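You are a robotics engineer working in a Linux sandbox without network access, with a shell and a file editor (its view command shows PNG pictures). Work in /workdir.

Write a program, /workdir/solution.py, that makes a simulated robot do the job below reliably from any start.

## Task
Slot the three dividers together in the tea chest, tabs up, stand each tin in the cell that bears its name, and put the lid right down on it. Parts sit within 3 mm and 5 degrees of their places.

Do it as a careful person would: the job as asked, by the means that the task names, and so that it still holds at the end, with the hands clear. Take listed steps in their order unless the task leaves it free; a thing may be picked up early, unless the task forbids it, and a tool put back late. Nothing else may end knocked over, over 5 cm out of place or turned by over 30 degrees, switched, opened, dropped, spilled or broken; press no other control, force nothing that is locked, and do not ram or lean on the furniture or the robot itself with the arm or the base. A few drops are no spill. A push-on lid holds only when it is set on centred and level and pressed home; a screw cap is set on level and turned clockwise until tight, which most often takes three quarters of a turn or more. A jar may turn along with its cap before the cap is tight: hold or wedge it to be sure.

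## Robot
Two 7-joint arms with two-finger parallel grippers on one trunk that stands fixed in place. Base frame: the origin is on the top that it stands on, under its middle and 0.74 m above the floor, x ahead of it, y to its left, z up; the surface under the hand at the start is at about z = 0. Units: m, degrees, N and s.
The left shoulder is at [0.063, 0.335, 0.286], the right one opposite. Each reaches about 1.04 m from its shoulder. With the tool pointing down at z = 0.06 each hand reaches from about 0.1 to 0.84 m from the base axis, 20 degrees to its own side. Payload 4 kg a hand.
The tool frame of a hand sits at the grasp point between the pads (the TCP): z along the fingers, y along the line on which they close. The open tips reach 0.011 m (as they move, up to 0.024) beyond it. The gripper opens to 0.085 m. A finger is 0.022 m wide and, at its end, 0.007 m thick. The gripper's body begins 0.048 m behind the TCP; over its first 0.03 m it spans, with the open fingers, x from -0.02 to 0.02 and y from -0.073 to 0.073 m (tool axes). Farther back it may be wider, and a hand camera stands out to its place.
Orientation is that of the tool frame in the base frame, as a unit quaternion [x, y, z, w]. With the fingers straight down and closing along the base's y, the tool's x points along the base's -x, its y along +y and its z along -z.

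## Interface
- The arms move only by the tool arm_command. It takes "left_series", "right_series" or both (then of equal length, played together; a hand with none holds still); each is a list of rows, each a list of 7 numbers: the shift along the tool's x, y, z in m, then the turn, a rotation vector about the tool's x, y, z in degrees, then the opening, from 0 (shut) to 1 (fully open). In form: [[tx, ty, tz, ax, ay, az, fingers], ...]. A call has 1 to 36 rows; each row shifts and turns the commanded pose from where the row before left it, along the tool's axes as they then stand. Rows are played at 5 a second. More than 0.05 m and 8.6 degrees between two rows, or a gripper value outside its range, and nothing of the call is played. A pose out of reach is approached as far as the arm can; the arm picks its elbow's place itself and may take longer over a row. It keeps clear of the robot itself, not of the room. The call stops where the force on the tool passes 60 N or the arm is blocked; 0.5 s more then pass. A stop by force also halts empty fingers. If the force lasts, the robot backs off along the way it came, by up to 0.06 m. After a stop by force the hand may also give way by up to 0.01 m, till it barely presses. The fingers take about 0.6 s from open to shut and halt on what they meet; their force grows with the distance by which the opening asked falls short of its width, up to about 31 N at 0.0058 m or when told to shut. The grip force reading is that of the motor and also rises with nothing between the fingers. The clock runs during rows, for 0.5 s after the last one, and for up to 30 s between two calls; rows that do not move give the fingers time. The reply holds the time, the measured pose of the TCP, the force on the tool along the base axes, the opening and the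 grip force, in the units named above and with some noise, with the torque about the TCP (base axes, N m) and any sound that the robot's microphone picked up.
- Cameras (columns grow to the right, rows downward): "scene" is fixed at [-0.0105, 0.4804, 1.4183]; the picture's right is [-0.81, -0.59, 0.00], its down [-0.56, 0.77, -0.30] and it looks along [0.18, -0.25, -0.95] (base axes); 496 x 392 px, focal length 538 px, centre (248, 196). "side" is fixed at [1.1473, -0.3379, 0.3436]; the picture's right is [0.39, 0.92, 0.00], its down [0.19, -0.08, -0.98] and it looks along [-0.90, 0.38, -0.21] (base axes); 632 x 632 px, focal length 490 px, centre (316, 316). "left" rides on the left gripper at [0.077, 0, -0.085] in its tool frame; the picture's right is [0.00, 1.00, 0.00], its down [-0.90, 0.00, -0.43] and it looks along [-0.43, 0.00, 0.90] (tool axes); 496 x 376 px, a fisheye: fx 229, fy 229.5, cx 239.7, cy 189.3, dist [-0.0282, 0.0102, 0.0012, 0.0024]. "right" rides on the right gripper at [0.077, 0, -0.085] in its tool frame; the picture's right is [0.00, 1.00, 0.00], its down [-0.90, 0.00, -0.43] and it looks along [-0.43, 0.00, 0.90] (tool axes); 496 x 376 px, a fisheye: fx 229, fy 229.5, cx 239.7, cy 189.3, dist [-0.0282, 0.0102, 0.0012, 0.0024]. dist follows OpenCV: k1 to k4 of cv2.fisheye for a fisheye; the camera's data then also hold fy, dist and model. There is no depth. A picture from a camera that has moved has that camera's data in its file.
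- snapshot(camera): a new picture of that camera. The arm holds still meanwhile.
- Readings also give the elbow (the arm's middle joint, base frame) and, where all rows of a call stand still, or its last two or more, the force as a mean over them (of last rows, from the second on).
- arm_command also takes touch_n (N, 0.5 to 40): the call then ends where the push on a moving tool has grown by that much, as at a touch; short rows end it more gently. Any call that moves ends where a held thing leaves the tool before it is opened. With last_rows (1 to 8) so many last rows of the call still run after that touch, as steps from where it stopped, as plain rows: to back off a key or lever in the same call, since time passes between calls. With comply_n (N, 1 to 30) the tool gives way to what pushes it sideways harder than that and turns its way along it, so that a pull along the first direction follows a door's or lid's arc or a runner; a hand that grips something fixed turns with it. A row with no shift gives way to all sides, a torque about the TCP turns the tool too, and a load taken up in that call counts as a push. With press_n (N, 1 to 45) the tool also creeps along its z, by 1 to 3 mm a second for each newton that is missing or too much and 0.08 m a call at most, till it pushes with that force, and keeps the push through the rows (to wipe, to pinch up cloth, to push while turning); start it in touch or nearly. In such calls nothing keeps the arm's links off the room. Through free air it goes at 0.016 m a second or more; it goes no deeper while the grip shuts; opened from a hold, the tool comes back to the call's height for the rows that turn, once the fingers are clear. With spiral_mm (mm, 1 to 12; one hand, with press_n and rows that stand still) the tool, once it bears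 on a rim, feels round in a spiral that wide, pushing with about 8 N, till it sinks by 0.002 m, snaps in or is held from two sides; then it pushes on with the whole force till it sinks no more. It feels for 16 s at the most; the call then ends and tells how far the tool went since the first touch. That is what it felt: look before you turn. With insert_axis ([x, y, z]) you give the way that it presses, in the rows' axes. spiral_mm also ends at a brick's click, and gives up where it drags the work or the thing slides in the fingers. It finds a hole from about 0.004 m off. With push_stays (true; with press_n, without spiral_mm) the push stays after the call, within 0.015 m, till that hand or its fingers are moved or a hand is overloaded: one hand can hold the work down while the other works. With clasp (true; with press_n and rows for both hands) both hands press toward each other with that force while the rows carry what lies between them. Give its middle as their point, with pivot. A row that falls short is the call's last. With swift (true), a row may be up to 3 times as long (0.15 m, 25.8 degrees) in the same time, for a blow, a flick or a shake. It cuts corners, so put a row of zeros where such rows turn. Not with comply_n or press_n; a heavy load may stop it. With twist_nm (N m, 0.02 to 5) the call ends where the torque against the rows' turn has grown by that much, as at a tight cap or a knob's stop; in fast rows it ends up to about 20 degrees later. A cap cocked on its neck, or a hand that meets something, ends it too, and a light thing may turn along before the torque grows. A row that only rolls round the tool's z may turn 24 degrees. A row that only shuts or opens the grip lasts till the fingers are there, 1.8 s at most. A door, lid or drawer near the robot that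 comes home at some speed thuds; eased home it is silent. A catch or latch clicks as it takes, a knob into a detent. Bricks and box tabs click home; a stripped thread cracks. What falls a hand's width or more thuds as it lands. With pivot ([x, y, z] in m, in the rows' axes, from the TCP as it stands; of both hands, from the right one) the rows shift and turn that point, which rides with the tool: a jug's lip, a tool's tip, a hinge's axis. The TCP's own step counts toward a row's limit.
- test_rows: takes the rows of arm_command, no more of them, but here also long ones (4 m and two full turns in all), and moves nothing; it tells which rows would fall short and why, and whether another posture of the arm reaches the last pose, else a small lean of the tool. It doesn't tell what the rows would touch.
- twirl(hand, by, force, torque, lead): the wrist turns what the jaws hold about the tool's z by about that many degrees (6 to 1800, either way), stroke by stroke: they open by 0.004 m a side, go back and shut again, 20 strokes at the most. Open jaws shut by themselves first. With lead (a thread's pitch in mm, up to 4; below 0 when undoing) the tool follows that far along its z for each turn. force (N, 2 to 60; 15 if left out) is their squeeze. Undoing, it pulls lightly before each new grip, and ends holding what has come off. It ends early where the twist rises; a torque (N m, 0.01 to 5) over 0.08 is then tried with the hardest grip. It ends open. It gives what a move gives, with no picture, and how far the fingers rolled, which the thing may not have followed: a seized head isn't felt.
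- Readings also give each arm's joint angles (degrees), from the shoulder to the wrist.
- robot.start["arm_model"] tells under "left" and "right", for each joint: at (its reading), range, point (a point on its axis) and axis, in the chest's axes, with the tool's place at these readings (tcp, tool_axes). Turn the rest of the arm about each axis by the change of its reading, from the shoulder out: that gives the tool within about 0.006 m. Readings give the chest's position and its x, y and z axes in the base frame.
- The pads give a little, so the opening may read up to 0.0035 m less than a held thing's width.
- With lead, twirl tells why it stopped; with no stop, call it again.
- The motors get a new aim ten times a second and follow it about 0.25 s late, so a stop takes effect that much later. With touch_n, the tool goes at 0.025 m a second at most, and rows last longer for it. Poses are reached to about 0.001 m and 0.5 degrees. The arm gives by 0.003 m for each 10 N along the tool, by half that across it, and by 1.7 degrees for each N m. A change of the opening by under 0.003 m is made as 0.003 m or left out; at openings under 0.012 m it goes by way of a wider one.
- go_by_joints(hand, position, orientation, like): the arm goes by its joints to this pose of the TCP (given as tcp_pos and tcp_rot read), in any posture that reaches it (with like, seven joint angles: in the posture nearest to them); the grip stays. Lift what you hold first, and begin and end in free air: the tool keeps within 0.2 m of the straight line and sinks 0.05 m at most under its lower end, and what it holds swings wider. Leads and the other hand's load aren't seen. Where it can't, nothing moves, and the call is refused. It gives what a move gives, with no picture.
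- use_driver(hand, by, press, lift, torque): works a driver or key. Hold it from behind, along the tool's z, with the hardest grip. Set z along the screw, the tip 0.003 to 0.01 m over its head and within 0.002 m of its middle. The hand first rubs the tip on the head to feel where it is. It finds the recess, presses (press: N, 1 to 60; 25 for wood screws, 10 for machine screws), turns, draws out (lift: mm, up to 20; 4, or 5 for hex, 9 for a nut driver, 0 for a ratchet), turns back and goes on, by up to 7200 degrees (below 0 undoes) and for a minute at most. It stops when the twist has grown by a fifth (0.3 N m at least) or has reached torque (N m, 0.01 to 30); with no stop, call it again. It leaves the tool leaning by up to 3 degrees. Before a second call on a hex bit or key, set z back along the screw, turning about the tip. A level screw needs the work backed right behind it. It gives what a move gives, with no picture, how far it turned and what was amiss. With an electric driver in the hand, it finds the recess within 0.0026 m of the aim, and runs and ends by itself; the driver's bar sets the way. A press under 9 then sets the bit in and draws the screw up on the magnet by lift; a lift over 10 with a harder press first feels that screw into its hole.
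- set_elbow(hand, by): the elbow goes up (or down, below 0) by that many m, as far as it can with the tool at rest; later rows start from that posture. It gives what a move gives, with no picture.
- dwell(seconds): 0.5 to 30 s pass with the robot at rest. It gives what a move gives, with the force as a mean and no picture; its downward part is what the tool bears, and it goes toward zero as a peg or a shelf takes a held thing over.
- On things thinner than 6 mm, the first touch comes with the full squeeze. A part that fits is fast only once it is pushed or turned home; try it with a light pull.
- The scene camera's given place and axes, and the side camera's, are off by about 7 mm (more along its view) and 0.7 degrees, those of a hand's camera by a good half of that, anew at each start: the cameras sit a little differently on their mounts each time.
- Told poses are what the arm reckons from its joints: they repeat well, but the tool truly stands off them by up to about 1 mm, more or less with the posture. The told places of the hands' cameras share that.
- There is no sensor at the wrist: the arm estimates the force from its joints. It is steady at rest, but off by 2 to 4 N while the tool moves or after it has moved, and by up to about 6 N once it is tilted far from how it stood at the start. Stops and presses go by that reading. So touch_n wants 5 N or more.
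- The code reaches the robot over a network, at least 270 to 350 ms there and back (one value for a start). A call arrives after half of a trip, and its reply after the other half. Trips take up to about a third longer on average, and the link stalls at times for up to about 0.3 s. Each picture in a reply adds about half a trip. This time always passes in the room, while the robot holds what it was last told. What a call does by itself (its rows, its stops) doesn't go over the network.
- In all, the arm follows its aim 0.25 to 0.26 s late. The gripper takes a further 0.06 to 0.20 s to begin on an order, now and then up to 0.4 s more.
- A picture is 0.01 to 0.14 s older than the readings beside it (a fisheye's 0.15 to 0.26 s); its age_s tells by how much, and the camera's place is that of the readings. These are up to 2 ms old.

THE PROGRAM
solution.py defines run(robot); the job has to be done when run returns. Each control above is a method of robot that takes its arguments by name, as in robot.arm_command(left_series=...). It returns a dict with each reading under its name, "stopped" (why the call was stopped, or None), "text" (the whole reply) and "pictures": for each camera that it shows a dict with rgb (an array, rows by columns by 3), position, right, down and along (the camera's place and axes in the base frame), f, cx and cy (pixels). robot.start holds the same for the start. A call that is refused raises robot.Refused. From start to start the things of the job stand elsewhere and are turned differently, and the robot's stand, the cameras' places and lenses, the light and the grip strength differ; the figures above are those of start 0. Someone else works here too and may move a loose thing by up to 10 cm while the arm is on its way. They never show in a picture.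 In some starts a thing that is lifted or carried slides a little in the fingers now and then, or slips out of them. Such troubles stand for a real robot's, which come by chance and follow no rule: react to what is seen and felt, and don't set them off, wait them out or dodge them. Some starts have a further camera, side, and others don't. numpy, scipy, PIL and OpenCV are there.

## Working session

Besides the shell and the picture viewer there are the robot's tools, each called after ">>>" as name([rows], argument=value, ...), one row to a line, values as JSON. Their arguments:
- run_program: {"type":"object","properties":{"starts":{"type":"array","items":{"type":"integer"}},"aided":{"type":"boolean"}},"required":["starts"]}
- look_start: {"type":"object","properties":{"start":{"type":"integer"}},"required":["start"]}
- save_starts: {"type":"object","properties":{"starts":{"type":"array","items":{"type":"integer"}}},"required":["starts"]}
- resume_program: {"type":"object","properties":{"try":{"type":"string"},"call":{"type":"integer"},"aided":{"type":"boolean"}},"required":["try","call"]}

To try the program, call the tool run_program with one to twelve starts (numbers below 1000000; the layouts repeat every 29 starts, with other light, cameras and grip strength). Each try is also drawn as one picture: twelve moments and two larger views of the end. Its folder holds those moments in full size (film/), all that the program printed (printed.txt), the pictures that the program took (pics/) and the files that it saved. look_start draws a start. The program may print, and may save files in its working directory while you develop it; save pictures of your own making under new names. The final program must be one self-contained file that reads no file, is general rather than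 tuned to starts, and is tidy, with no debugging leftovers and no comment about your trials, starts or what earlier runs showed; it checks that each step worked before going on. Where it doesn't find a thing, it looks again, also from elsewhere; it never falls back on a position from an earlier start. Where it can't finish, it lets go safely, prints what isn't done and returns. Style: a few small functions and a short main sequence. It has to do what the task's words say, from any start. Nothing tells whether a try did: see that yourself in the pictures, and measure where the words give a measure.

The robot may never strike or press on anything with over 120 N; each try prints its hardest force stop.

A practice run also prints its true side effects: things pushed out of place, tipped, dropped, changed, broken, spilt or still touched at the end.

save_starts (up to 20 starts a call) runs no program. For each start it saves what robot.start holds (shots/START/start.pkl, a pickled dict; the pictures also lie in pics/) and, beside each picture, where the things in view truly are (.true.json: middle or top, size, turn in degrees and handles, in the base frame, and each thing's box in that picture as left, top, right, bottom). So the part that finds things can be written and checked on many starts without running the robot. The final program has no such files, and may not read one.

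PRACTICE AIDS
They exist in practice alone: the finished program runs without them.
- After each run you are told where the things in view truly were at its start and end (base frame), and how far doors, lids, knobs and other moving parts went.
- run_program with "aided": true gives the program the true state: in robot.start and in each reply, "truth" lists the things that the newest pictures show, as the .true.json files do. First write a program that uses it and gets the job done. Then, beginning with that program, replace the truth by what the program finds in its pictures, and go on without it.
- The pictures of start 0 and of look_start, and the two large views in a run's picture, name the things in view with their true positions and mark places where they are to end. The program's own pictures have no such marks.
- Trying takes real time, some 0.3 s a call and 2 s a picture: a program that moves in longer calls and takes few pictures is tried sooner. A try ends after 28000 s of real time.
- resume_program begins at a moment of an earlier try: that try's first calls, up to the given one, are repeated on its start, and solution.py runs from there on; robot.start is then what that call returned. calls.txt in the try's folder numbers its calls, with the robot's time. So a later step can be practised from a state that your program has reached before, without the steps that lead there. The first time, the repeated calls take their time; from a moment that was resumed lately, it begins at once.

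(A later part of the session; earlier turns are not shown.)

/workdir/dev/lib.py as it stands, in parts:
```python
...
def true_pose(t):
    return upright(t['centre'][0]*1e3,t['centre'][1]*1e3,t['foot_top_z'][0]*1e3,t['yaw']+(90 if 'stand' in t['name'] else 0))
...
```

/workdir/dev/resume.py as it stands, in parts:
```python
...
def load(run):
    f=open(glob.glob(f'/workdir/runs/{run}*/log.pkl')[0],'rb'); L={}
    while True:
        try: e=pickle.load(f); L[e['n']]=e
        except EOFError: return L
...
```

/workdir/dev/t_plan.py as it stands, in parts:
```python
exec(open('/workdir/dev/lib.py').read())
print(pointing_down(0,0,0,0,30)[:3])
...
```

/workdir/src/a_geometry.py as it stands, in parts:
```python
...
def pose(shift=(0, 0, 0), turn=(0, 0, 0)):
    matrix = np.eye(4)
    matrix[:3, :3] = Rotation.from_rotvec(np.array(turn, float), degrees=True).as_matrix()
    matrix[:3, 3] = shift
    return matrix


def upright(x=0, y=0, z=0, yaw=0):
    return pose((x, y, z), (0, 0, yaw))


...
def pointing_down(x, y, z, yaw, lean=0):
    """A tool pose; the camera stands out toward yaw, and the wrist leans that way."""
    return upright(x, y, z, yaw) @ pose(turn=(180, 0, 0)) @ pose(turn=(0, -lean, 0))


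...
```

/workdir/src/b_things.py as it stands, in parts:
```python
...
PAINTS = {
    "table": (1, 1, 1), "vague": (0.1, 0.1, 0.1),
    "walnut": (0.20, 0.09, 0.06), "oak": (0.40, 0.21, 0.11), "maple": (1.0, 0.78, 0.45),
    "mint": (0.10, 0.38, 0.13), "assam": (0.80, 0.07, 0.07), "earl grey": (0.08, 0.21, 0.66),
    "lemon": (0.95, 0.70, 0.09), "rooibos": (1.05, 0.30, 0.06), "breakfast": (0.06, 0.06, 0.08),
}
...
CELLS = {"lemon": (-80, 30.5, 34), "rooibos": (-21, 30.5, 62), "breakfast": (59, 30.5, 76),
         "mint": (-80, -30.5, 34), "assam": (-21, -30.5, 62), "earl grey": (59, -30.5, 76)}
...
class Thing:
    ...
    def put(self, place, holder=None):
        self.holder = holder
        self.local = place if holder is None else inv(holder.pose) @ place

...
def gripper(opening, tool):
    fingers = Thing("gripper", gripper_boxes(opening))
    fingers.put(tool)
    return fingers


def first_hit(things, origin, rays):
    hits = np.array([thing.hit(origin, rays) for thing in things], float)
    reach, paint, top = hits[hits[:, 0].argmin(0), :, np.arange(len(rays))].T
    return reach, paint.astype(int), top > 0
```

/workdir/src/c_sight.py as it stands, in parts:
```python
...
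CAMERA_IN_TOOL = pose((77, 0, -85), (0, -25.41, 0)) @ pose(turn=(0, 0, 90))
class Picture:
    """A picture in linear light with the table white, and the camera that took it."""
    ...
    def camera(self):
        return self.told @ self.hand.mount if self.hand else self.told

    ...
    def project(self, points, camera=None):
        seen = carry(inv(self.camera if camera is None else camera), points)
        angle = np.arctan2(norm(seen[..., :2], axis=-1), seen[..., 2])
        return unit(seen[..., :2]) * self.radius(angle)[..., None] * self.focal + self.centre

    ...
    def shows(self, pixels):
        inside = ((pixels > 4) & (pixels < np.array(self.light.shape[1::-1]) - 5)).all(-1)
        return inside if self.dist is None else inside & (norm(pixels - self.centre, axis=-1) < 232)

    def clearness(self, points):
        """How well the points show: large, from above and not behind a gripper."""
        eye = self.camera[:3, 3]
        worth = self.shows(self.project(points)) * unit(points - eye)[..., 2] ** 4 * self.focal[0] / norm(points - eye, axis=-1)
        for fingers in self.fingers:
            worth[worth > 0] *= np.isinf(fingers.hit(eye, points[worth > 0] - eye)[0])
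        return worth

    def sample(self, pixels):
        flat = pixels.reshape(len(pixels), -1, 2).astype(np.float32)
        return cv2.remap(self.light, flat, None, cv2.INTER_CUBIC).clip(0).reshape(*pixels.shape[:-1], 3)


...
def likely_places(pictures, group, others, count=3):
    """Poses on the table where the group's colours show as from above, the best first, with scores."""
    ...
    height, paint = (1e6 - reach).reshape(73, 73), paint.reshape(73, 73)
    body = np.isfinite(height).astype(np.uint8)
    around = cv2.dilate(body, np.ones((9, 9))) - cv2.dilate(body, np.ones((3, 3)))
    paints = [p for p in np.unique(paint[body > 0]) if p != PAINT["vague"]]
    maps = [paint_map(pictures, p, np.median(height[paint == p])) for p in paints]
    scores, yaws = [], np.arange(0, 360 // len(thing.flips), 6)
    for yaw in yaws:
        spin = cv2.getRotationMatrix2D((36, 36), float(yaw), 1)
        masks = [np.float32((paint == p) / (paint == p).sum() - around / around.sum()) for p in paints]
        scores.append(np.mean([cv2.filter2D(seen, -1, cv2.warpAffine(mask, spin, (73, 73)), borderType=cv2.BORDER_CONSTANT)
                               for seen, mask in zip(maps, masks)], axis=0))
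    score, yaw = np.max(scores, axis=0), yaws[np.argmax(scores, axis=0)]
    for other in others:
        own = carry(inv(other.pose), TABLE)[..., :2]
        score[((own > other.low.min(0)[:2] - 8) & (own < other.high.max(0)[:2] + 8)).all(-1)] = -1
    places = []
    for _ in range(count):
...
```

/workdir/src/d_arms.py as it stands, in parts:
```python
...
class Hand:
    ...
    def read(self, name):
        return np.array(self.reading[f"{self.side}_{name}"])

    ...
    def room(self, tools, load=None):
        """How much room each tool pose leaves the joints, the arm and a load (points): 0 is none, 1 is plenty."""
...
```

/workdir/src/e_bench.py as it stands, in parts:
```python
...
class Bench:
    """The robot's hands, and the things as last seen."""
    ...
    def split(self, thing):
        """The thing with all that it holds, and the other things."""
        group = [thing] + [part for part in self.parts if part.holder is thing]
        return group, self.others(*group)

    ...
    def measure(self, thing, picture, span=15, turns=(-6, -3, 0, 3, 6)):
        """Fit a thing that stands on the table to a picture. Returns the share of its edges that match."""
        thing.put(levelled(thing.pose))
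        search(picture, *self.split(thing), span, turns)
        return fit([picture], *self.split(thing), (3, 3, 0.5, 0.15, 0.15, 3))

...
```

```bash
cd /workdir; cat src/e_bench.py src/f_job.py src/z_debug.py; cat dev/lib.py dev/resume.py
```

```text
# ---------------------------------------------------------------- knowing where things are

SEEN = 0.5      # the share of a thing's edges that has to match


class Bench:
    """The robot's hands, and the things as last seen."""

    def __init__(self, robot):
        self.robot, self.hands = robot, (Hand(robot, "left"), Hand(robot, "right"))
        self.hands[0].other, self.hands[1].other = self.hands[::-1]
        self.chest = Thing("chest", chest_boxes(), symmetric=False)
        self.stand = Thing("stand", stand_boxes(), symmetric=False)
        self.parts = make_parts()
        for divider, slot in zip(self.parts, (0, -45, 45)):
            divider.holder, divider.local = self.stand, upright(0, slot, 6)

    def others(self, *things):
        return [thing for thing in (self.chest, self.stand, *self.parts) if thing not in things and thing.pose is not None]

    def split(self, thing):
        """The thing with all that it holds, and the other things."""
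        group = [thing] + [part for part in self.parts if part.holder is thing]
        return group, self.others(*group)

    def park(self):
        for hand in sorted(self.hands, key=lambda hand: hand.load is not None):
            hand.park()

    def survey(self):
        """Pictures of the whole table."""
        pictures = []
        for hand in self.hands:
            if hand.load is None:
                hand.travel(pointing_down(430, 130 * hand.sign, 270, -20 * hand.sign))
                pictures.append(hand.look())
                hand.park()
                pictures.append(hand.look())
        return pictures + [Picture(self.robot.snapshot(camera="scene")["pictures"]["scene"])]

    def measure(self, thing, picture, span=15, turns=(-6, -3, 0, 3, 6)):
        """Fit a thing that stands on the table to a picture. Returns the share of its edges that match."""
        thing.put(levelled(thing.pose))
        search(picture, *self.split(thing), span, turns)
        return fit([picture], *self.split(thing), (3, 3, 0.5, 0.15, 0.15, 3))

    def find(self, thing, pictures):
        """Search the whole table for a thing: its colours propose places and its edges decide."""
        group, others = self.split(thing)
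        best = 0, None
        for place, score in likely_places(pictures, group, others, 4):
            picture = max(pictures, key=lambda picture: picture.clearness(place[None, :3, 3])[0])
            for flip in (0, 180)[:3 - len(thing.flips)]:
                thing.put(place @ upright(yaw=flip))
                share = self.measure(thing, picture, 20, range(-90, 90, 10) if "tin" in thing.name else range(-8, 9, 4))
                best = max(best, (share * np.sqrt(max(score, 0)), thing.pose), key=lambda entry: entry[0])
        thing.put(best[1] if best[0] > 0.1 else None)
        if thing.pose is None:
            raise Trouble(f"the {thing.name} was not found")

    def calibrate(self, hand):
        """Find how the hand's camera really sits, from several views of the chest."""
        x, y = self.chest.pose[:2, 3]
        heading, pictures = np.degrees(np.arctan2(y - hand.shoulder[1], x - hand.shoulder[0])), []
        for turn, ahead, height in (-80, 0, 130), (0, -30, 160), (80, 50, 130), (80, -30, 130):
            hand.travel(pointing_down(x + ahead, y, height, heading + turn * hand.sign))
            pictures.append(hand.look())
        self.measure(self.chest, pictures[1], 25)
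        self.chest.put(levelled(self.chest.pose))
        share = fit(pictures, *self.split(self.chest), (10, 10, 0, 0, 0, 3), calibrate=True, reaches=(14, 9, 5, 3, 2))
        hand.park()
        if share < 0.75:
            raise Trouble(f"the {hand.side} camera's views of the chest disagree")

    def measure_load(self, hand, pictures):
        """Fit the held part, which may have slid between the pads, to the pictures; the last one shows it best."""
        part = hand.load
        pads = hand.pose @ pose((0, 0, TIP - 8), (90, 0, 0))
        search(pictures[-1], [part], self.others(part), 10, range(-12, 13, 3), pads)
        return fit(pictures, [part], self.others(part), (3, 3, 0.4, 0.5, 0.5, 3), pads)


# ---------------------------------------------------------------- the job

def goals_of(part, holder, home):
    return [holder.pose @ home @ upright(yaw=flip) for flip in part.flips]


def pick_up(bench, part):
    """Measure the part from close by, grip it and lift it. Returns the hand and the part's pose in the chest."""
    base = part.holder or part
    hand, grip, goal = choose_grip(bench.hands, part, goals_of(part, bench.chest, part.home), bench.others(part))
    home, planned = inv(bench.chest.pose) @ goal, part.pose
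    hand.opening = part.width + 16
    hand.travel(raised(part.pose @ grip, 55))
    picture = hand.look()
    if bench.measure(base, picture) < SEEN or not near(planned, part.pose, 20, 15):
        raise Trouble(f"the {base.name} is not where it was")
    if base is not part:
        fit([picture], [part], bench.others(part), (3, 0.5, 0, 0, 0, 0.5))
    hand.move(raised(part.pose @ grip, 35))
    if not hand.move(part.pose @ grip, pace=4, touch_n=8):
        raise Trouble(f"something is in the way of the {part.name}")
    hand.set_opening(0)
    if abs(hand.width - part.width) > 3.5:
        raise Trouble(f"the grip missed the {part.name}")
    hand.load = part
    part.put(hand.pose @ inv(grip), hand)
    if not hand.lift(45):
        raise Trouble(f"the {part.name} did not come up")
    return hand, home


def watch(hand, goal):
    """Bring the other hand's camera to where it sees a divider's face above the goal."""
    across = np.degrees(np.arctan2(goal[1, 1], goal[0, 1]))
    bearings = {across + side + off: np.cos(np.radians(off)) for side in (0, 180) for off in range(-48, 49, 12)}
    hand.other.travel(choose_view(hand.other, goal[:3, 3] + (0, 0, 55), bearings, 280, 45))


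def offset_from(bench, hand, home, watched):
    """Look at the held part and the chest. Returns the part's shift and turn from its home."""
    pictures = [hand.look()]
    if bench.measure(bench.chest, pictures[0]) < SEEN:
        raise Trouble("the chest is not where it was")
    if watched:
        pictures.append(hand.other.look())
        chest = bench.chest.pose
        if bench.measure(bench.chest, pictures[1]) < SEEN:
            raise Trouble("the other hand does not see the chest")
        pictures[1].told = chest @ inv(bench.chest.pose) @ pictures[1].told
        bench.chest.put(chest)
    if bench.measure_load(hand, pictures) < 0.35:
        raise Trouble(f"the {hand.load.name} is not seen in the hand")
    return step(bench.chest.pose @ home, hand.load.pose)


def set_in(bench, hand, home):
    """Line the held part up over its home and lower it stage by stage, looking each time."""
    part, watched = hand.load, "tin" not in hand.load.name

    def over(height):
        return raised(bench.chest.pose @ home, height) @ inv(part.local)

    hand.travel(over(part.stages[0] + 25))
    if watched:
        watch(hand, bench.chest.pose @ home)
    for _ in range(14):
        off = offset_from(bench, hand, home, watched)
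        askew = np.radians(norm(off[3:5])) * part.high.max()
        lined_up = max(abs(off[:2]).max(), np.radians(abs(off[5])) * part.high.max() / 2, askew / 3) < part.play
        inside = off[2] < part.stages[0] - 3
        if off[2] < 1.5 and askew < 2:
            return
        if off[2] > part.stages[0] + 5 or not (lined_up or inside):
            hand.move(over(max(off[2], part.stages[0])), pace=5)
            hand.move(over(part.stages[0]), pace=4, touch_n=6)
        elif inside and askew > 2:
            hand.lift(part.stages[0] + 3 - off[2])
        else:
            height = max([stage for stage in part.stages if stage < off[2] - 6] + [3])
            if hand.move(over(height), pace=3, touch_n=6) and height == 3:
                hand.move(over(-1.5), pace=1, touch_n=6)
    raise Trouble(f"the {part.name} does not go in")


def let_go(bench, hand, holder):
    part, hand.load = hand.load, None
    part.put(part.pose, holder)
    hand.set_opening(part.width + 9)
    hand.lift(55)


def is_home(bench, part):
    off = [step(goal, part.pose) for goal in goals_of(part, bench.chest, part.home)]
    return part.holder is bench.chest and any(norm(o[:3]) < 3 and norm(o[3:]) < 4 for o in off)


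def install(bench, part):
    hand, home = pick_up(bench, part)
    set_in(bench, hand, home)
    let_go(bench, hand, bench.chest)
    picture = hand.look()
    bench.measure(bench.chest, picture)
    fit([picture], [part], bench.others(part), (0.7, 0.7, 0.3, 0.2, 0.2, 0.5))
    if not is_home(bench, part):
        raise Trouble(f"the {part.name} is not in its place")
    bench.park()


def run(robot):
    bench = Bench(robot)
    for hand in bench.hands:
        hand.jump(hand.rest)
    pictures = bench.survey()
    bench.find(bench.chest, pictures)
    for hand in bench.hands:
        bench.calibrate(hand)
    for thing in (bench.parts[-1], bench.stand, *bench.parts[3:-1]):
        bench.find(thing, pictures)
    for part in bench.parts:
        install(bench, part)


# ================================================================ DEBUG (practice builds only)
import pickle, time, traceback
np.set_printoptions(precision=2, suppress=True, linewidth=200)
DBG = dict(n=0, bench=None, log=[], truth={}, t=0)
def _v(T): return None if T is None else step(np.eye(4), T)
def _state():
    b = DBG['bench']
    hold = lambda h: None if h is None else getattr(h, 'name', None) or h.side
    return dict(things={t.name: (hold(t.holder), None if t.local is None else t.local.copy()) for t in (b.chest, b.stand, *b.parts)},
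                hands={h.side: (h.pose.copy(), h.mount.copy(), float(h.width), h.load and h.load.name, dict((k, v) for k, v in h.reading.items() if k not in ('pictures', 'truth', 'arm_model'))) for h in b.hands})
class _Robot:
    def __init__(s, robot): s.r = robot; s.start = robot.start; s.Refused = robot.Refused
    def __getattr__(s, name):
        def call(**kw):
            DBG['n'] += 1
            r = getattr(s.r, name)(**kw)
            DBG['t'] = r.get('t', DBG['t'])
            for t in r.get('truth') or []: DBG['truth'][t['name']] = t
            if name == 'snapshot':
                p = dict(r['pictures'][kw['camera']]); p['rgb'] = cv2.imencode('.png', np.asarray(p['rgb']))[1]
                with open('log.pkl', 'ab') as f: pickle.dump(dict(n=DBG['n'], cam=kw['camera'], shot=p, truth=r.get('truth'), **_state()), f)
                print(f"#{DBG['n']} snap {kw['camera']}")
            else:
                k = kw.get('hand') or ('left' if 'left_series' in kw else 'right')
                ex = [l for l in r['text'].split('\n') if not l.startswith(('t:', 'left_', 'right_', 'chest', k + ' joints allow'))]
                print(f"#{DBG['n']} t{r['t']:.0f} {k[0].upper()} {name[:3]} {len(kw.get(k + '_series', []))}", np.round(1e3 * np.array(r[k + '_tcp_pos']), 1), 'F', r[k + '_contact_force'],
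                      'w%.1f' % (1e3 * r[k + '_width']), 'q', np.round(r[k + '_joint angles']).astype(int), {a: b for a, b in kw.items() if a.endswith('_n')} or '', ('!! ' + ' '.join(ex)[:230]) if ex else '')
            return r
        return call
def _wrap(owner, name, after):
    f = owner[name] if isinstance(owner, dict) else getattr(owner, name)
    def g(*a, **k):
        t0 = time.process_time()
        try: r = f(*a, **k)
        except Trouble as e:
            if not getattr(e, 'told', 0): print('   TROUBLE in', name, e); e.told = 1
            raise
        m = after(r, *a, **k)
        if m: print('   ', name, *m, '(%.1fs)' % (time.process_time() - t0))
        return r
    if isinstance(owner, dict): owner[name] = g
    else: setattr(owner, name, g)
def _tr(thing):
    t = DBG['truth'].get({'chest': 'tea chest', 'stand': 'divider stand', 'lid': 'tea chest lid'}.get(thing.name, thing.name))
    return '' if t is None else 'true %s z%s yaw %s tilt %s' % (np.round(1e3 * np.array(t['centre'][:2])), round(1e3 * t['foot_top_z'][0]), t['yaw'], t['tilt'])
_init = Bench.__init__
def _init2(s, robot): _init(s, robot); DBG['bench'] = s
Bench.__init__ = _init2
_wrap(Bench, 'measure', lambda r, b, t, p, span=15, *a, **k: span != 20 and (t.name, '%.2f' % r, _v(t.pose), _tr(t)))
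_wrap(Bench, 'find', lambda r, b, t, *a, **k: (t.name, r, _v(t.pose), _tr(t)))
_wrap(Bench, 'calibrate', lambda r, b, h: (h.side, _v(h.mount), _v(b.chest.pose), _tr(b.chest)))
_wrap(Bench, 'measure_load', lambda r, b, h, *a, **k: (h.load.name, '%.2f' % r, 'in hand', _v(inv(DBG['grip']) @ inv(h.load.local)), _tr(h.load)))
def _grip(r, hands, part, *a):
    DBG['grip'] = r[1]; return part.name, r[0].side, r[0].polar(part.pose @ r[1]), '->', r[0].polar(r[2] @ r[1])
_wrap(globals(), 'choose_grip', _grip)
_wrap(globals(), 'offset_from', lambda r, *a, **k: (r,))
_wrap(globals(), 'is_home', lambda r, b, p: (p.name, r, p.holder is b.chest and _v(inv(p.home) @ p.local)))
for _n in 'pick_up', 'set_in', 'install': _wrap(globals(), _n, lambda r, *a, **k: ('done',))
_run = run
def run(robot):
    try: _run(_Robot(robot))
    except Exception: traceback.print_exc(file=__import__('sys').stdout)
import sys,pickle,time,glob
sys.path.insert(0,'/workdir/dev')
for f in sorted(glob.glob('/workdir/src/[a-y]_*.py')): exec(compile(open(f).read(),f,'exec'))
from tab import truth
np.set_printoptions(precision=2,suppress=True,linewidth=170)
class Far: width=85; pose=upright(0,0,5000)
class FakeHand:
    def __init__(s,width=85): s.width=width; s.mount=np.eye(4); s.pose=None; s.other=Far
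class FakeRobot:
    def __init__(s,n): s.start=pickle.load(open(f'/workdir/shots/{n}/start.pkl','rb'))
def make():
    T=dict(chest=Thing('tea chest',chest_boxes(),symmetric=False),stand=Thing('divider stand',stand_boxes(),symmetric=False))
    T.update(zip(['twin','long','middle',*CELLS,'lid'],make_parts())); T['lid'].name='tea chest lid'
    for n,y in(('long',-45),('twin',0),('middle',45)): T[n].holder=T['stand']; T[n].local=upright(0,y,6)
    return T
def true_pose(t):
    return upright(t['centre'][0]*1e3,t['centre'][1]*1e3,t['foot_top_z'][0]*1e3,t['yaw']+(90 if 'stand' in t['name'] else 0))
def show(pic,group,others=(),sc=2):
    im=(np.clip(pic.light*.55,0,1)**(1/2.2)*255).astype(np.uint8)[...,::-1]; im=cv2.resize(im,None,fx=sc,fy=sc,interpolation=cv2.INTER_CUBIC)
    D=lambda P,c:[cv2.circle(im,tuple(np.round((p+.5)*sc-.5).astype(int).tolist()),1,c,-1) for p in P if abs(p).max()<1e4]
    if group:
        P,n,c=outline(pic,list(group),list(others))
        if len(P):
            q,ok=find_edges(pic,P,n,c,2); px=pic.project(P); good=ok&(norm(q-px,axis=1)<.8)
            D(px[good],(0,255,0)); D(px[~good],(0,0,255))
    return im
"""resume.py RUN N EXPERIMENT.py : practice build that restores the bench as it was just before snapshot N"""
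import sys,pickle,base64,glob
def load(run):
    f=open(glob.glob(f'/workdir/runs/{run}*/log.pkl')[0],'rb'); L={}
    while True:
        try: e=pickle.load(f); L[e['n']]=e
        except EOFError: return L
if __name__=='__main__':
    e=load(sys.argv[1])[int(sys.argv[2])]
    st=dict(things=e['things'],hands=e['hands'],model=pickle.load(open('/workdir/shots/0/start.pkl','rb'))['arm_model'],n=e['n']-1)
    src=''.join(open(f).read() for f in sorted(glob.glob('/workdir/src/[a-z]_*.py')))
    src+=f'''
import base64
_ST=pickle.loads(base64.b64decode({base64.b64encode(pickle.dumps(st))!r}))
def _restore(robot):
    robot.start=dict(_ST['hands']['left'][4],**robot.start); robot.start['arm_model']=_ST['model']; DBG['n']=_ST['n']
    b=Bench(robot); by={{t.name:t for t in (b.chest,b.stand,*b.parts)}}; by.update({{h.side:h for h in b.hands}})
    for n,(h,l) in _ST['things'].items(): by[n].holder=by.get(h); by[n].local=l
    for h in b.hands:
        h.pose,h.mount,w,load,h.reading=_ST['hands'][h.side]; h.load=by.get(load); h.opening=0 if load else min(85,w); h.calibrated=True
        if load: DBG['grip']=inv(h.load.local)
    return b,by
def _run(robot):
    experiment(*_restore(robot))
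'''+open(sys.argv[3]).read()
    open('/workdir/solution.py','w').write(src); print('resume at call',e['n']-1)
```

View /workdir/start0/pics/000_scene.png

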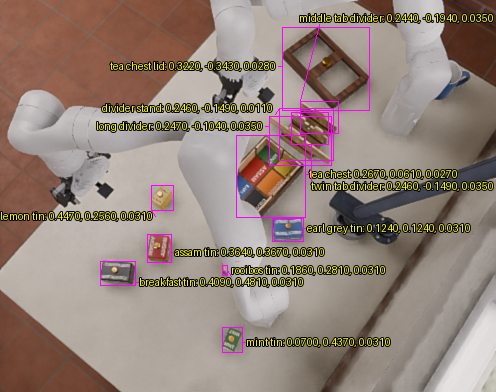

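```bash
cd /workdir; cat dev/tab.py dev/mont.py dev/x_tol.py; ls runs runs/009_start29 runs/006_start5; nproc; free -g; python - <<'E'
import sys; sys.path.insert(0,'dev')
from resume import load
L=load('009_start29'); print(L.keys())
for t in L[11]['truth']: print(t)
E
```

```text
import json,glob,pickle
def truth(s):
    T={}
    for f in glob.glob(f'/workdir/shots/{s}/pics/*.true.json'):
        for t in json.load(open(f))['things']:
            T.setdefault(t['name'],t)
    return T
if __name__=='__main__':
  for s in range(29):
    T=truth(s)
    st=pickle.load(open(f'/workdir/shots/{s}/start.pkl','rb'))
    print('==',s, st['left_tcp_pos'],st['right_tcp_pos'],list(st['pictures']), st['chest position'], st['pictures']['scene']['position'])
    for n in sorted(T):
        t=T[n]; print('   ',n.ljust(20),t['centre'],t['size'],t['yaw'],t['tilt'], {k:v for k,v in t.items() if k not in('name','centre','size','yaw','tilt','box','foot_top_z')} or '')
import sys,cv2,numpy as np
out,cols,sc=sys.argv[1],int(sys.argv[2]),float(sys.argv[3])
ims=[cv2.imread(f) for f in sys.argv[4:]]
h,w=ims[0].shape[:2]
ims=[cv2.resize(i,(int(w*sc),int(h*sc)),interpolation=cv2.INTER_CUBIC if sc>1 else cv2.INTER_AREA) for i in ims]
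while len(ims)%cols: ims.append(np.zeros_like(ims[0]))
cv2.imwrite(out,np.vstack([np.hstack(ims[i:i+cols]) for i in range(0,len(ims),cols)]))
def experiment(bench, by):
    hand=by['left']; part=hand.load
    home=min((part.home@upright(yaw=f) for f in part.flips),key=lambda h:norm(step(bench.chest.pose@h,part.pose)[3:]))
    def over(h,x=0,y=0): return bench.chest.pose@home@pose((x,y,h))@inv(part.local)
    offset_from(bench,hand,home,True)
    for x,y in ((0.8,0),(-0.8,0),(1.5,0),(0,1.5),(-2,0),(0,-2.2)):
        print('=========== trial',x,y)
        hand.move(over(47,x,y),pace=3)
        offset_from(bench,hand,home,True)
        hand.move(raised(hand.pose,-15),pace=2,touch_n=6)
        offset_from(bench,hand,home,True)
        hand.lift(20)
runs:
002_start1
004_start0
005_start13
006_start5
007_start5
008_start5
009_start29
009_start31
009_start32
009_start37
009_start38
009_start40
009_start41
009_start43
009_start45
009_start50
009_start55
009_start56

runs/006_start5:
calls.txt
film
film.png
log.pkl
pics
printed.txt
solution.py

runs/009_start29:
calls.txt
film
film.png
log.pkl
pics
printed.txt
solution.py
2
               total        used        free      shared  buff/cache   available
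Mem:               3           0           3           0           0           3
Swap:              0           0           0
dict_keys([4, 6, 8, 10, 11])
{'name': 'tea chest', 'centre': [0.267, 0.061, 0.027], 'size': [0.222, 0.139, 0.054], 'yaw': 86.0, 'tilt': 0, 'foot_top_z': [0.0, 0.054]}
{'name': 'mint tin', 'centre': [0.07, 0.437, 0.031], 'size': [0.034, 0.05, 0.062], 'yaw': -166.0, 'tilt': 0, 'foot_top_z': [0.0, 0.062]}
{'name': 'assam tin', 'centre': [0.364, 0.367, 0.031], 'size': [0.062, 0.05, 0.062], 'yaw': 121.0, 'tilt': 0, 'foot_top_z': [0.0, 0.062]}
{'name': 'earl grey tin', 'centre': [0.124, 0.124, 0.031], 'size': [0.076, 0.05, 0.062], 'yaw': -140.0, 'tilt': 0, 'foot_top_z': [0.0, 0.062]}
{'name': 'lemon tin', 'centre': [0.447, 0.256, 0.031], 'size': [0.034, 0.05, 0.062], 'yaw': -176.0, 'tilt': 0, 'foot_top_z': [0.0, 0.062]}
{'name': 'rooibos tin', 'centre': [0.186, 0.281, 0.031], 'size': [0.062, 0.05, 0.062], 'yaw': -58.0, 'tilt': 0, 'foot_top_z': [0.0, 0.062]}
{'name': 'breakfast tin', 'centre': [0.409, 0.481, 0.031], 'size': [0.076, 0.05, 0.062], 'yaw': -148.0, 'tilt': 0, 'foot_top_z': [0.0, 0.062]}
{'name': 'twin tab divider', 'centre': [0.246, -0.149, 0.035], 'size': [0.124, 0.005, 0.058], 'yaw': 178.0, 'tilt': 0, 'foot_top_z': [0.006, 0.064]}
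{'name': 'long divider', 'centre': [0.247, -0.104, 0.035], 'size': [0.207, 0.005, 0.058], 'yaw': 178.0, 'tilt': 0, 'foot_top_z': [0.006, 0.064]}
{'name': 'middle tab divider', 'centre': [0.244, -0.194, 0.035], 'size': [0.124, 0.005, 0.058], 'yaw': 178.0, 'tilt': 0, 'foot_top_z': [0.006, 0.064]}
{'name': 'tea chest lid', 'centre': [0.322, -0.343, 0.028], 'size': [0.222, 0.139, 0.056], 'yaw': 166.0, 'tilt': 0, 'foot_top_z': [0.0, 0.056]}
{'name': 'mug', 'centre': [0.01, -0.5, 0.048], 'size': [0.116, 0.078, 0.095], 'yaw': -140.0, 'tilt': 0, 'foot_top_z': [0.0, 0.095], 'handles': [[-0.031, -0.534, 0.056]]}
```

```bash
cd /workdir; ls runs/009_start29/pics; python dev/mont.py pics/m.png 5 0.75 $(for s in 29 31 37 43; do ls runs/009_start$s/pics/*.png | tail -5; done)
```

```text
000_left.json
000_left.png
000_right.json
000_right.png
000_scene.json
000_scene.png
000_side.json
000_side.png
006_left.json
006_left.png
009_left.json
009_left.png
011_right.json
011_right.png
014_right.json
014_right.png
015_scene.json
015_scene.png
```

View /workdir/pics/m.png

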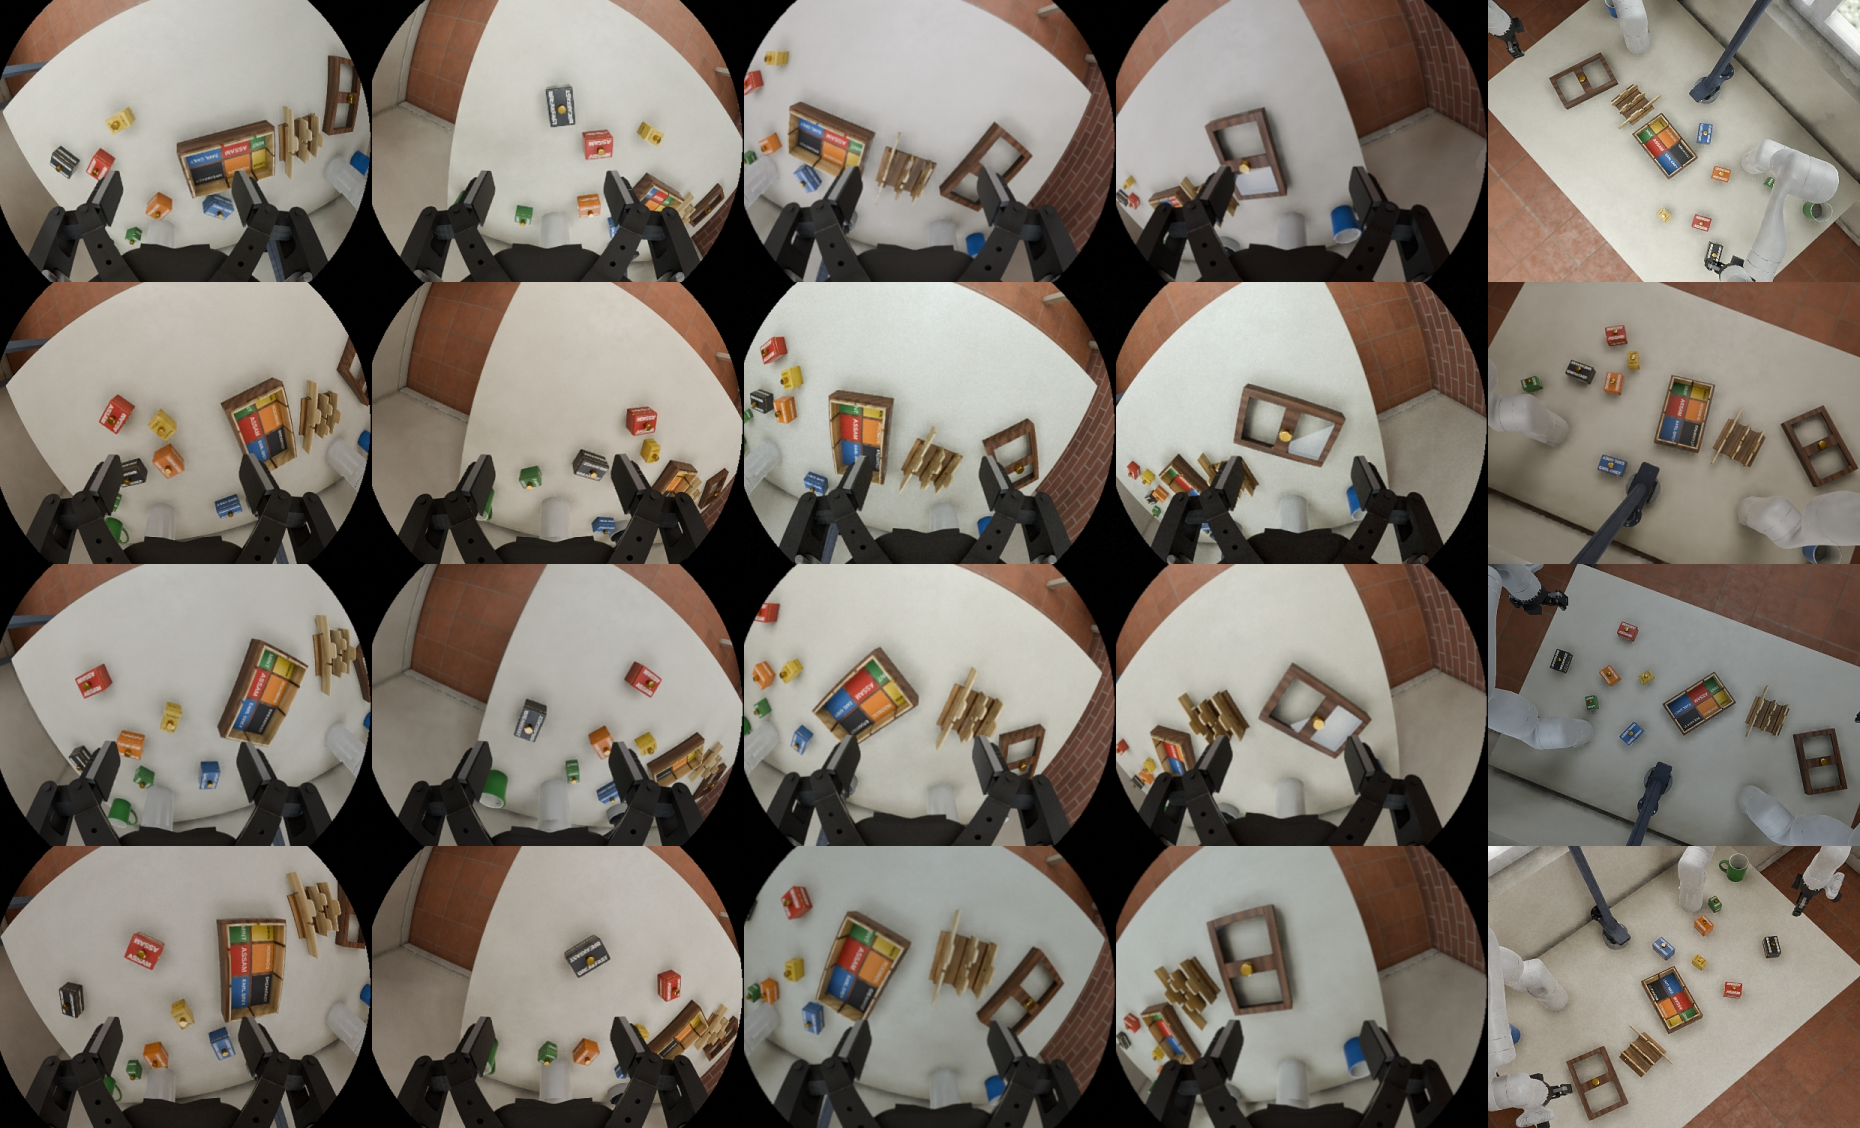

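```bash
cd /workdir; cat >> dev/lib.py <<'E'
from resume import load
MODEL=pickle.load(open('/workdir/shots/0/start.pkl','rb'))['arm_model']
class LogRobot:
    def __init__(s,e): s.start=dict(e['hands']['left'][4],arm_model=MODEL)
def restore(e,b=None,things=True):
    b=b or Bench(LogRobot(e)); by={t.name:t for t in (b.chest,b.stand,*b.parts)}; by.update({h.side:h for h in b.hands})
    if things:
        for n,(h,l) in e['things'].items(): by[n].holder=by.get(h); by[n].local=l
    for h in b.hands:
        h.pose,h.mount,w,ld,h.reading=e['hands'][h.side]; h.load=by.get(ld); h.opening=0 if ld else min(85,w)
    return b,by
def picture(e,b):
    by={h.side:h for h in b.hands}
    for h in b.hands: h.pose,_,w,ld,h.reading=e['hands'][h.side]
    shot=dict(e['shot'],rgb=cv2.imdecode(e['shot']['rgb'],cv2.IMREAD_UNCHANGED))
    p=Picture(shot,by.get(e['cam']))
    if p.hand: p.hand.pose=p.tool
    return p
NAME={'chest':'tea chest','stand':'divider stand','lid':'tea chest lid'}
def truths(L):
    T={}
    for e in L.values():
        for t in e['truth'] or []: T[t['name']]=t
    return T
E
cat > dev/t_col.py <<'E'
exec(open('/workdir/dev/lib.py').read())
C={k:[] for k in PAINTS}; LB={k:[] for k in CELLS}
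for run in sorted(glob.glob('/workdir/runs/009_*')):
    L=load(run.split('/')[-1]); T=truths(L); b,by=restore(L[4])
    pics=[picture(e,b) for e in L.values()]
    for t in (b.chest,b.stand,*b.parts[3:]):
        t.put(true_pose(T[NAME.get(t.name,t.name)]))
    for pic in pics:
        for t in (b.chest,b.stand,*b.parts[3:]):
            c=t.pose[:3,3]
            if pic.clearness(c[None]+(0,0,30))[0]<0.15: continue
            g,o=b.split(t)
            if t is b.stand:
                best=0
                P=t.pose
                for f in (0,180):
                    t.put(P@upright(yaw=f)); s=b.measure(t,pic,20)
                    if s>best: best,Q=s,t.pose
                s=best
                if s: t.put(Q)
            else: P=t.pose; s=b.measure(t,pic,20)
            if s>.5:
                px=pic.project(c[None]+(0,0,20))[0]; uv=np.array(list(product(range(-70,71,1),range(-70,71,1))))+px.round()
                uv=uv[pic.shows(uv)]
                rays=pic.rays(uv); r,p,top=first_hit(g,pic.camera[:3,3],rays); r2=first_hit(g+o+pic.fingers,pic.camera[:3,3],rays)[0]
                ok=np.isfinite(r)&(r<=r2)&top
                col=pic.sample(uv)
                for k in np.unique(p[ok]):
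                    nm=list(PAINTS)[k]; sel=col[ok&(p==k)]
                    if len(sel)>30: (LB if t is b.chest and nm in CELLS else C)[nm].append(np.r_[np.median(sel,0),pic.hand is None,len(sel)])
            t.put(P)
for D in C,LB:
  for k,v in D.items():
    if v:
        v=np.array(v); l=np.log(v[:,:3]+.02); sh=l.mean(1,keepdims=True)
        print(k.ljust(10),len(v),'med',np.median(v[:,:3],0),'now',PAINTS[k],'shade sd %.2f'%sh.std(),'hue sd',(l-sh).std(0),'scene',np.median(v[v[:,3]>0,:3],0))
E
time python dev/t_col.py
```

```text
vague      175 med [0.75 0.5  0.19] now (0.1, 0.1, 0.1) shade sd 0.72 hue sd [0.29 0.13 0.38] scene [0.64 0.38 0.17]
walnut     58 med [0.28 0.17 0.11] now (0.2, 0.09, 0.06) shade sd 0.40 hue sd [0.12 0.02 0.12] scene [0.26 0.15 0.1 ]
oak        27 med [0.29 0.18 0.09] now (0.4, 0.21, 0.11) shade sd 0.30 hue sd [0.1  0.03 0.12] scene [0.29 0.17 0.1 ]
maple      61 med [1.03 0.85 0.63] now (1.0, 0.78, 0.45) shade sd 0.22 hue sd [0.05 0.01 0.06] scene [1.1  0.91 0.69]
mint       22 med [0.26 0.42 0.26] now (0.1, 0.38, 0.13) shade sd 0.37 hue sd [0.07 0.11 0.07] scene [0.18 0.33 0.16]
assam      26 med [0.82 0.24 0.22] now (0.8, 0.07, 0.07) shade sd 0.27 hue sd [0.21 0.07 0.14] scene [0.78 0.22 0.2 ]
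earl grey  23 med [0.22 0.38 0.73] now (0.08, 0.21, 0.66) shade sd 0.25 hue sd [0.14 0.03 0.13] scene [0.2  0.31 0.65]
lemon      24 med [1.   0.76 0.25] now (0.95, 0.7, 0.09) shade sd 0.22 hue sd [0.13 0.09 0.22] scene [1.   0.75 0.24]
rooibos    26 med [1.   0.46 0.24] now (1.05, 0.3, 0.06) shade sd 0.26 hue sd [0.17 0.04 0.19] scene [0.88 0.35 0.17]
breakfast  22 med [0.14 0.13 0.14] now (0.06, 0.06, 0.08) shade sd 0.54 hue sd [0.05 0.02 0.06] scene [0.1 0.1 0.1]
lemon      34 med [0.84 0.58 0.11] now (0.95, 0.7, 0.09) shade sd 0.28 hue sd [0.18 0.13 0.3 ] scene [0.76 0.54 0.1 ]
rooibos    34 med [1.11 0.43 0.12] now (1.05, 0.3, 0.06) shade sd 0.24 hue sd [0.19 0.07 0.25] scene [1.1  0.42 0.12]
breakfast  34 med [0.08 0.07 0.09] now (0.06, 0.06, 0.08) shade sd 0.42 hue sd [0.04 0.01 0.03] scene [0.08 0.08 0.09]
mint       34 med [0.15 0.35 0.15] now (0.1, 0.38, 0.13) shade sd 0.30 hue sd [0.05 0.08 0.07] scene [0.12 0.29 0.11]
assam      34 med [0.83 0.14 0.1 ] now (0.8, 0.07, 0.07) shade sd 0.29 hue sd [0.18 0.06 0.13] scene [0.76 0.13 0.1 ]
earl grey  34 med [0.11 0.24 0.56] now (0.08, 0.21, 0.66) shade sd 0.29 hue sd [0.12 0.02 0.11] scene [0.09 0.2  0.47]
real	1m25.802s
user	1m25.681s
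sys	0m0.376s
```

```bash
cd /workdir; python - <<'E'
import re
s=open('src/b_things.py').read()
a=s.index('    "walnut": (0.20'); b=s.index('}\nPAINT =')
s=s[:a]+'''    "walnut": (0.26, 0.15, 0.10), "oak": (0.31, 0.19, 0.10), "maple": (1.0, 0.8, 0.52),
    "mint": (0.16, 0.36, 0.16), "assam": (0.82, 0.16, 0.13), "earl grey": (0.14, 0.28, 0.62),
    "lemon": (0.92, 0.66, 0.15), "rooibos": (1.05, 0.42, 0.14), "breakfast": (0.09, 0.09, 0.10),
'''+s[b:]
open('src/b_things.py','w').write(s)
s=open('src/c_sight.py').read()
s=s.replace("- around / around.sum())","- 2 * around / around.sum())")
open('src/c_sight.py','w').write(s)
E
cat > dev/t_cand.py <<'E'
exec(open('/workdir/dev/lib.py').read())
for run in sorted(glob.glob('/workdir/runs/009_*')):
    L=load(run.split('/')[-1]); T=truths(L); b,by=restore(L[4])
    pics=[picture(e,b) for e in L.values()]
    out=[]
    for t in (b.chest,b.parts[-1],b.stand,*b.parts[3:-1]):
        P=true_pose(T[NAME.get(t.name,t.name)])
        c=likely_places(pics,*b.split(t),4)
        d=[norm((p-P)[:2,3]) for p,s in c]
        i=int(np.argmin(d)); f=[j for j in range(4) if d[j]>45][0]
        out.append('%s %d %.2f(%2.0f) /%.2f@%s'%(t.name[:5],i,c[i][1],d[i],c[f][1],c[f][0][:2,3].astype(int).tolist() if c[f][1]>.5*c[i][1] else ''))
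        t.put(P)
    print(run[-2:],' | '.join(out),flush=True)
E
time python dev/t_cand.py
```

```text
29 chest 0 0.23(20) /0.06@ | lid 1 0.04(364) /0.05@[640, -536] | stand 2 0.05(18) /0.06@[480, 756] | lemon 0 0.20( 8) /0.05@ | rooib 0 0.21(16) /0.04@ | break 1 0.15( 3) /0.19@[8, 604] | mint  1 0.11(25) /0.28@[40, 576] | assam 0 0.12(14) /0.06@ | earl  0 0.28(14) /0.08@
31 chest 0 0.28( 3) /0.07@ | lid 0 0.44( 6) /0.14@ | stand 0 0.23( 3) /0.06@ | lemon 0 0.32( 2) /0.05@ | rooib 0 0.20( 9) /0.07@ | break 1 0.15( 1) /0.22@[20, -564] | mint  0 0.13( 5) /0.05@ | assam 0 0.15( 2) /0.10@[668, 84] | earl  0 0.37( 7) /0.16@
32 chest 0 0.30( 8) /0.06@ | lid 0 0.18( 6) /0.08@ | stand 0 0.19( 9) /0.05@ | lemon 0 0.32(14) /0.03@ | rooib 0 0.16( 8) /0.12@[-72, 68] | break 2 0.14( 9) /0.17@[152, -680] | mint  0 0.24( 4) /0.15@[564, -680] | assam 0 0.27(17) /0.17@[-72, 68] | earl  0 0.32( 5) /0.10@
37 chest 0 0.27( 5) /0.06@ | lid 0 0.37( 7) /0.16@ | stand 0 0.11( 8) /0.04@ | lemon 0 0.49( 7) /0.03@ | rooib 0 0.17(10) /0.04@ | break 0 0.14(12) /0.06@ | mint  0 0.13(14) /0.02@ | assam 0 0.24( 4) /0.06@ | earl  0 0.28(12) /0.07@
38 chest 0 0.28( 9) /0.07@ | lid 0 0.33(14) /0.13@ | stand 0 0.16( 4) /0.07@ | lemon 0 0.25( 4) /0.03@ | rooib 0 0.19( 6) /0.11@[80, -704] | break 3 0.08(32) /0.23@[568, 496] | mint  2 0.13( 6) /0.25@[552, -592] | assam 2 0.10(30) /0.13@[-80, -440] | earl  0 0.32( 6) /0.12@
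40 chest 0 0.28( 4) /0.06@ | lid 0 0.35( 7) /0.14@ | stand 0 0.14( 5) /0.05@ | lemon 0 0.37( 8) /0.04@ | rooib 0 0.21( 7) /0.11@[732, -532] | break 0 0.22( 4) /0.13@[-76, 0] | mint  0 0.16( 3) /0.03@ | assam 0 0.22( 4) /0.12@[732, 128] | earl  0 0.27( 2) /0.23@[88, -508]
41 chest 0 0.20( 3) /0.03@ | lid 0 0.30( 7) /0.12@ | stand 0 0.22( 4) /0.04@ | lemon 0 0.30( 4) /0.04@ | rooib 0 0.10( 3) /0.04@ | break 0 0.15( 2) /0.06@ | mint  1 0.12(11) /0.14@[108, 532] | assam 0 0.18(13) /0.08@ | earl  0 0.21( 2) /0.08@
43 chest 0 0.22( 5) /0.05@ | lid 0 0.26( 7) /0.14@[312, -372] | stand 0 0.12( 2) /0.05@ | lemon 0 0.27( 9) /0.03@ | rooib 0 0.15( 9) /0.08@[728, -172] | break 0 0.31( 8) /0.13@ | mint  0 0.11( 2) /0.03@ | assam 0 0.21( 4) /0.11@[728, -196] | earl  0 0.20( 9) /0.18@[64, -520]
45 chest 0 0.26(17) /0.04@ | lid 0 0.20( 6) /0.10@ | stand 0 0.06(27) /0.04@[-88, 76] | lemon 0 0.34(18) /0.04@ | rooib 0 0.18( 9) /0.13@[-76, -100] | break 3 0.15( 7) /0.19@[220, -808] | mint  0 0.23( 8) /0.23@[560, -436] | assam 0 0.26(17) /0.12@ | earl  0 0.34( 5) /0.13@
50 chest 0 0.19( 2) /0.07@ | lid 0 0.32( 5) /0.13@ | stand 0 0.18( 3) /0.04@ | lemon 0 0.14(18) /0.04@ | rooib 0 0.25(18) /0.11@ | break 1 0.18( 5) /0.20@[-68, -156] | mint  0 0.15( 4) /0.06@ | assam 0 0.11(31) /0.08@[-16, 460] | earl  0 0.12( 3) /0.08@[568, 580]
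55 chest 0 0.22( 4) /0.08@ | lid 0 0.26( 5) /0.11@ | stand 0 0.10( 2) /0.03@ | lemon 0 0.58( 4) /0.04@ | rooib 0 0.19( 7) /0.10@[-88, -112] | break 0 0.23( 3) /0.20@[200, -788] | mint  0 0.22( 5) /0.10@ | assam 0 0.21(20) /0.08@ | earl  0 0.31( 3) /0.14@
56 chest 0 0.32(10) /0.05@ | lid 0 0.22(11) /0.09@ | stand 0 0.15( 7) /0.06@ | lemon 0 0.37(15) /0.02@ | rooib 0 0.20(16) /0.12@[-68, 72] | break 1 0.14( 9) /0.16@[584, 488] | mint  0 0.19( 4) /0.11@[556, -596] | assam 0 0.18(21) /0.14@[-68, -44] | earl  0 0.37( 9) /0.11@
real	2m57.442s
user	3m12.939s
sys	0m1.003s
```

```bash
cd /workdir; cat > dev/t_surv.py <<'E'
exec(open('/workdir/dev/lib.py').read())
L=load('009_start29'); b,by=restore(L[4]); p=picture(L[4],b); h=b.hands[0]
b.hands[1].reading=L[10]['hands']['right'][4]; b.hands[1].pose=b.hands[1].rest
G=np.array(list(product(range(0,641,40),range(-40,721,40),[40.])))
G=G[(norm(G[:,:2],axis=1)>100)&(norm(G[:,:2]-(63,335),axis=1)>75)]
W={}
for x,y,z,yaw in product((150,220,300,380,460),(100,160,300,480,560),(270,),range(-120,121,30)):
    t=pointing_down(x,y,z,yaw)
    if h.room(t[None])[0]<.8: continue
    p.told=t@CAMERA_IN_TOOL; p.fingers=[gripper(85,t)]
    W[x,y,z,yaw]=np.min([p.clearness(G+d) for d in ((0,0,0),(30,0,0),(-30,0,0),(0,30,0),(0,-30,0))],0)
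K=list(W); A=np.array([W[k] for k in K]); print(len(K))
import itertools
for n in (2,3):
    R=[]
    for c in itertools.combinations(range(len(K)),n):
        m=A[list(c)].max(0); R.append((np.log(m+.01).mean(),np.percentile(m,5),m.min(),c))
    R.sort(reverse=True)
    for r in R[:6]: print(n,np.array(r[:3]),[K[i] for i in r[3]])
E
time python dev/t_surv.py
```

```text
190
2 [-1.69  0.03  0.  ] [(300, 560, 270, 90), (380, 100, 270, -120)]
2 [-1.69  0.    0.  ] [(300, 560, 270, 90), (380, 100, 270, -90)]
2 [-1.71  0.    0.  ] [(300, 560, 270, 90), (380, 160, 270, -90)]
2 [-1.71  0.03  0.  ] [(300, 560, 270, 90), (460, 100, 270, -90)]
2 [-1.72  0.    0.  ] [(300, 160, 270, -120), (300, 560, 270, 90)]
2 [-1.72  0.    0.  ] [(300, 160, 270, 90), (300, 560, 270, 90)]
3 [-1.28  0.09  0.  ] [(150, 160, 270, 0), (300, 560, 270, 90), (460, 160, 270, 0)]
3 [-1.28  0.09  0.  ] [(150, 560, 270, -30), (300, 100, 270, -90), (460, 480, 270, 0)]
3 [-1.28  0.09  0.  ] [(220, 100, 270, 60), (300, 560, 270, 90), (460, 300, 270, -120)]
3 [-1.28  0.08  0.  ] [(220, 560, 270, 90), (300, 100, 270, 60), (460, 480, 270, 0)]
3 [-1.29  0.08  0.  ] [(220, 100, 270, 60), (300, 560, 270, 90), (460, 300, 270, 60)]
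3 [-1.29  0.09  0.  ] [(150, 560, 270, -30), (380, 100, 270, -90), (460, 480, 270, 120)]
real	0m56.641s
user	0m56.371s
sys	0m0.364s
```

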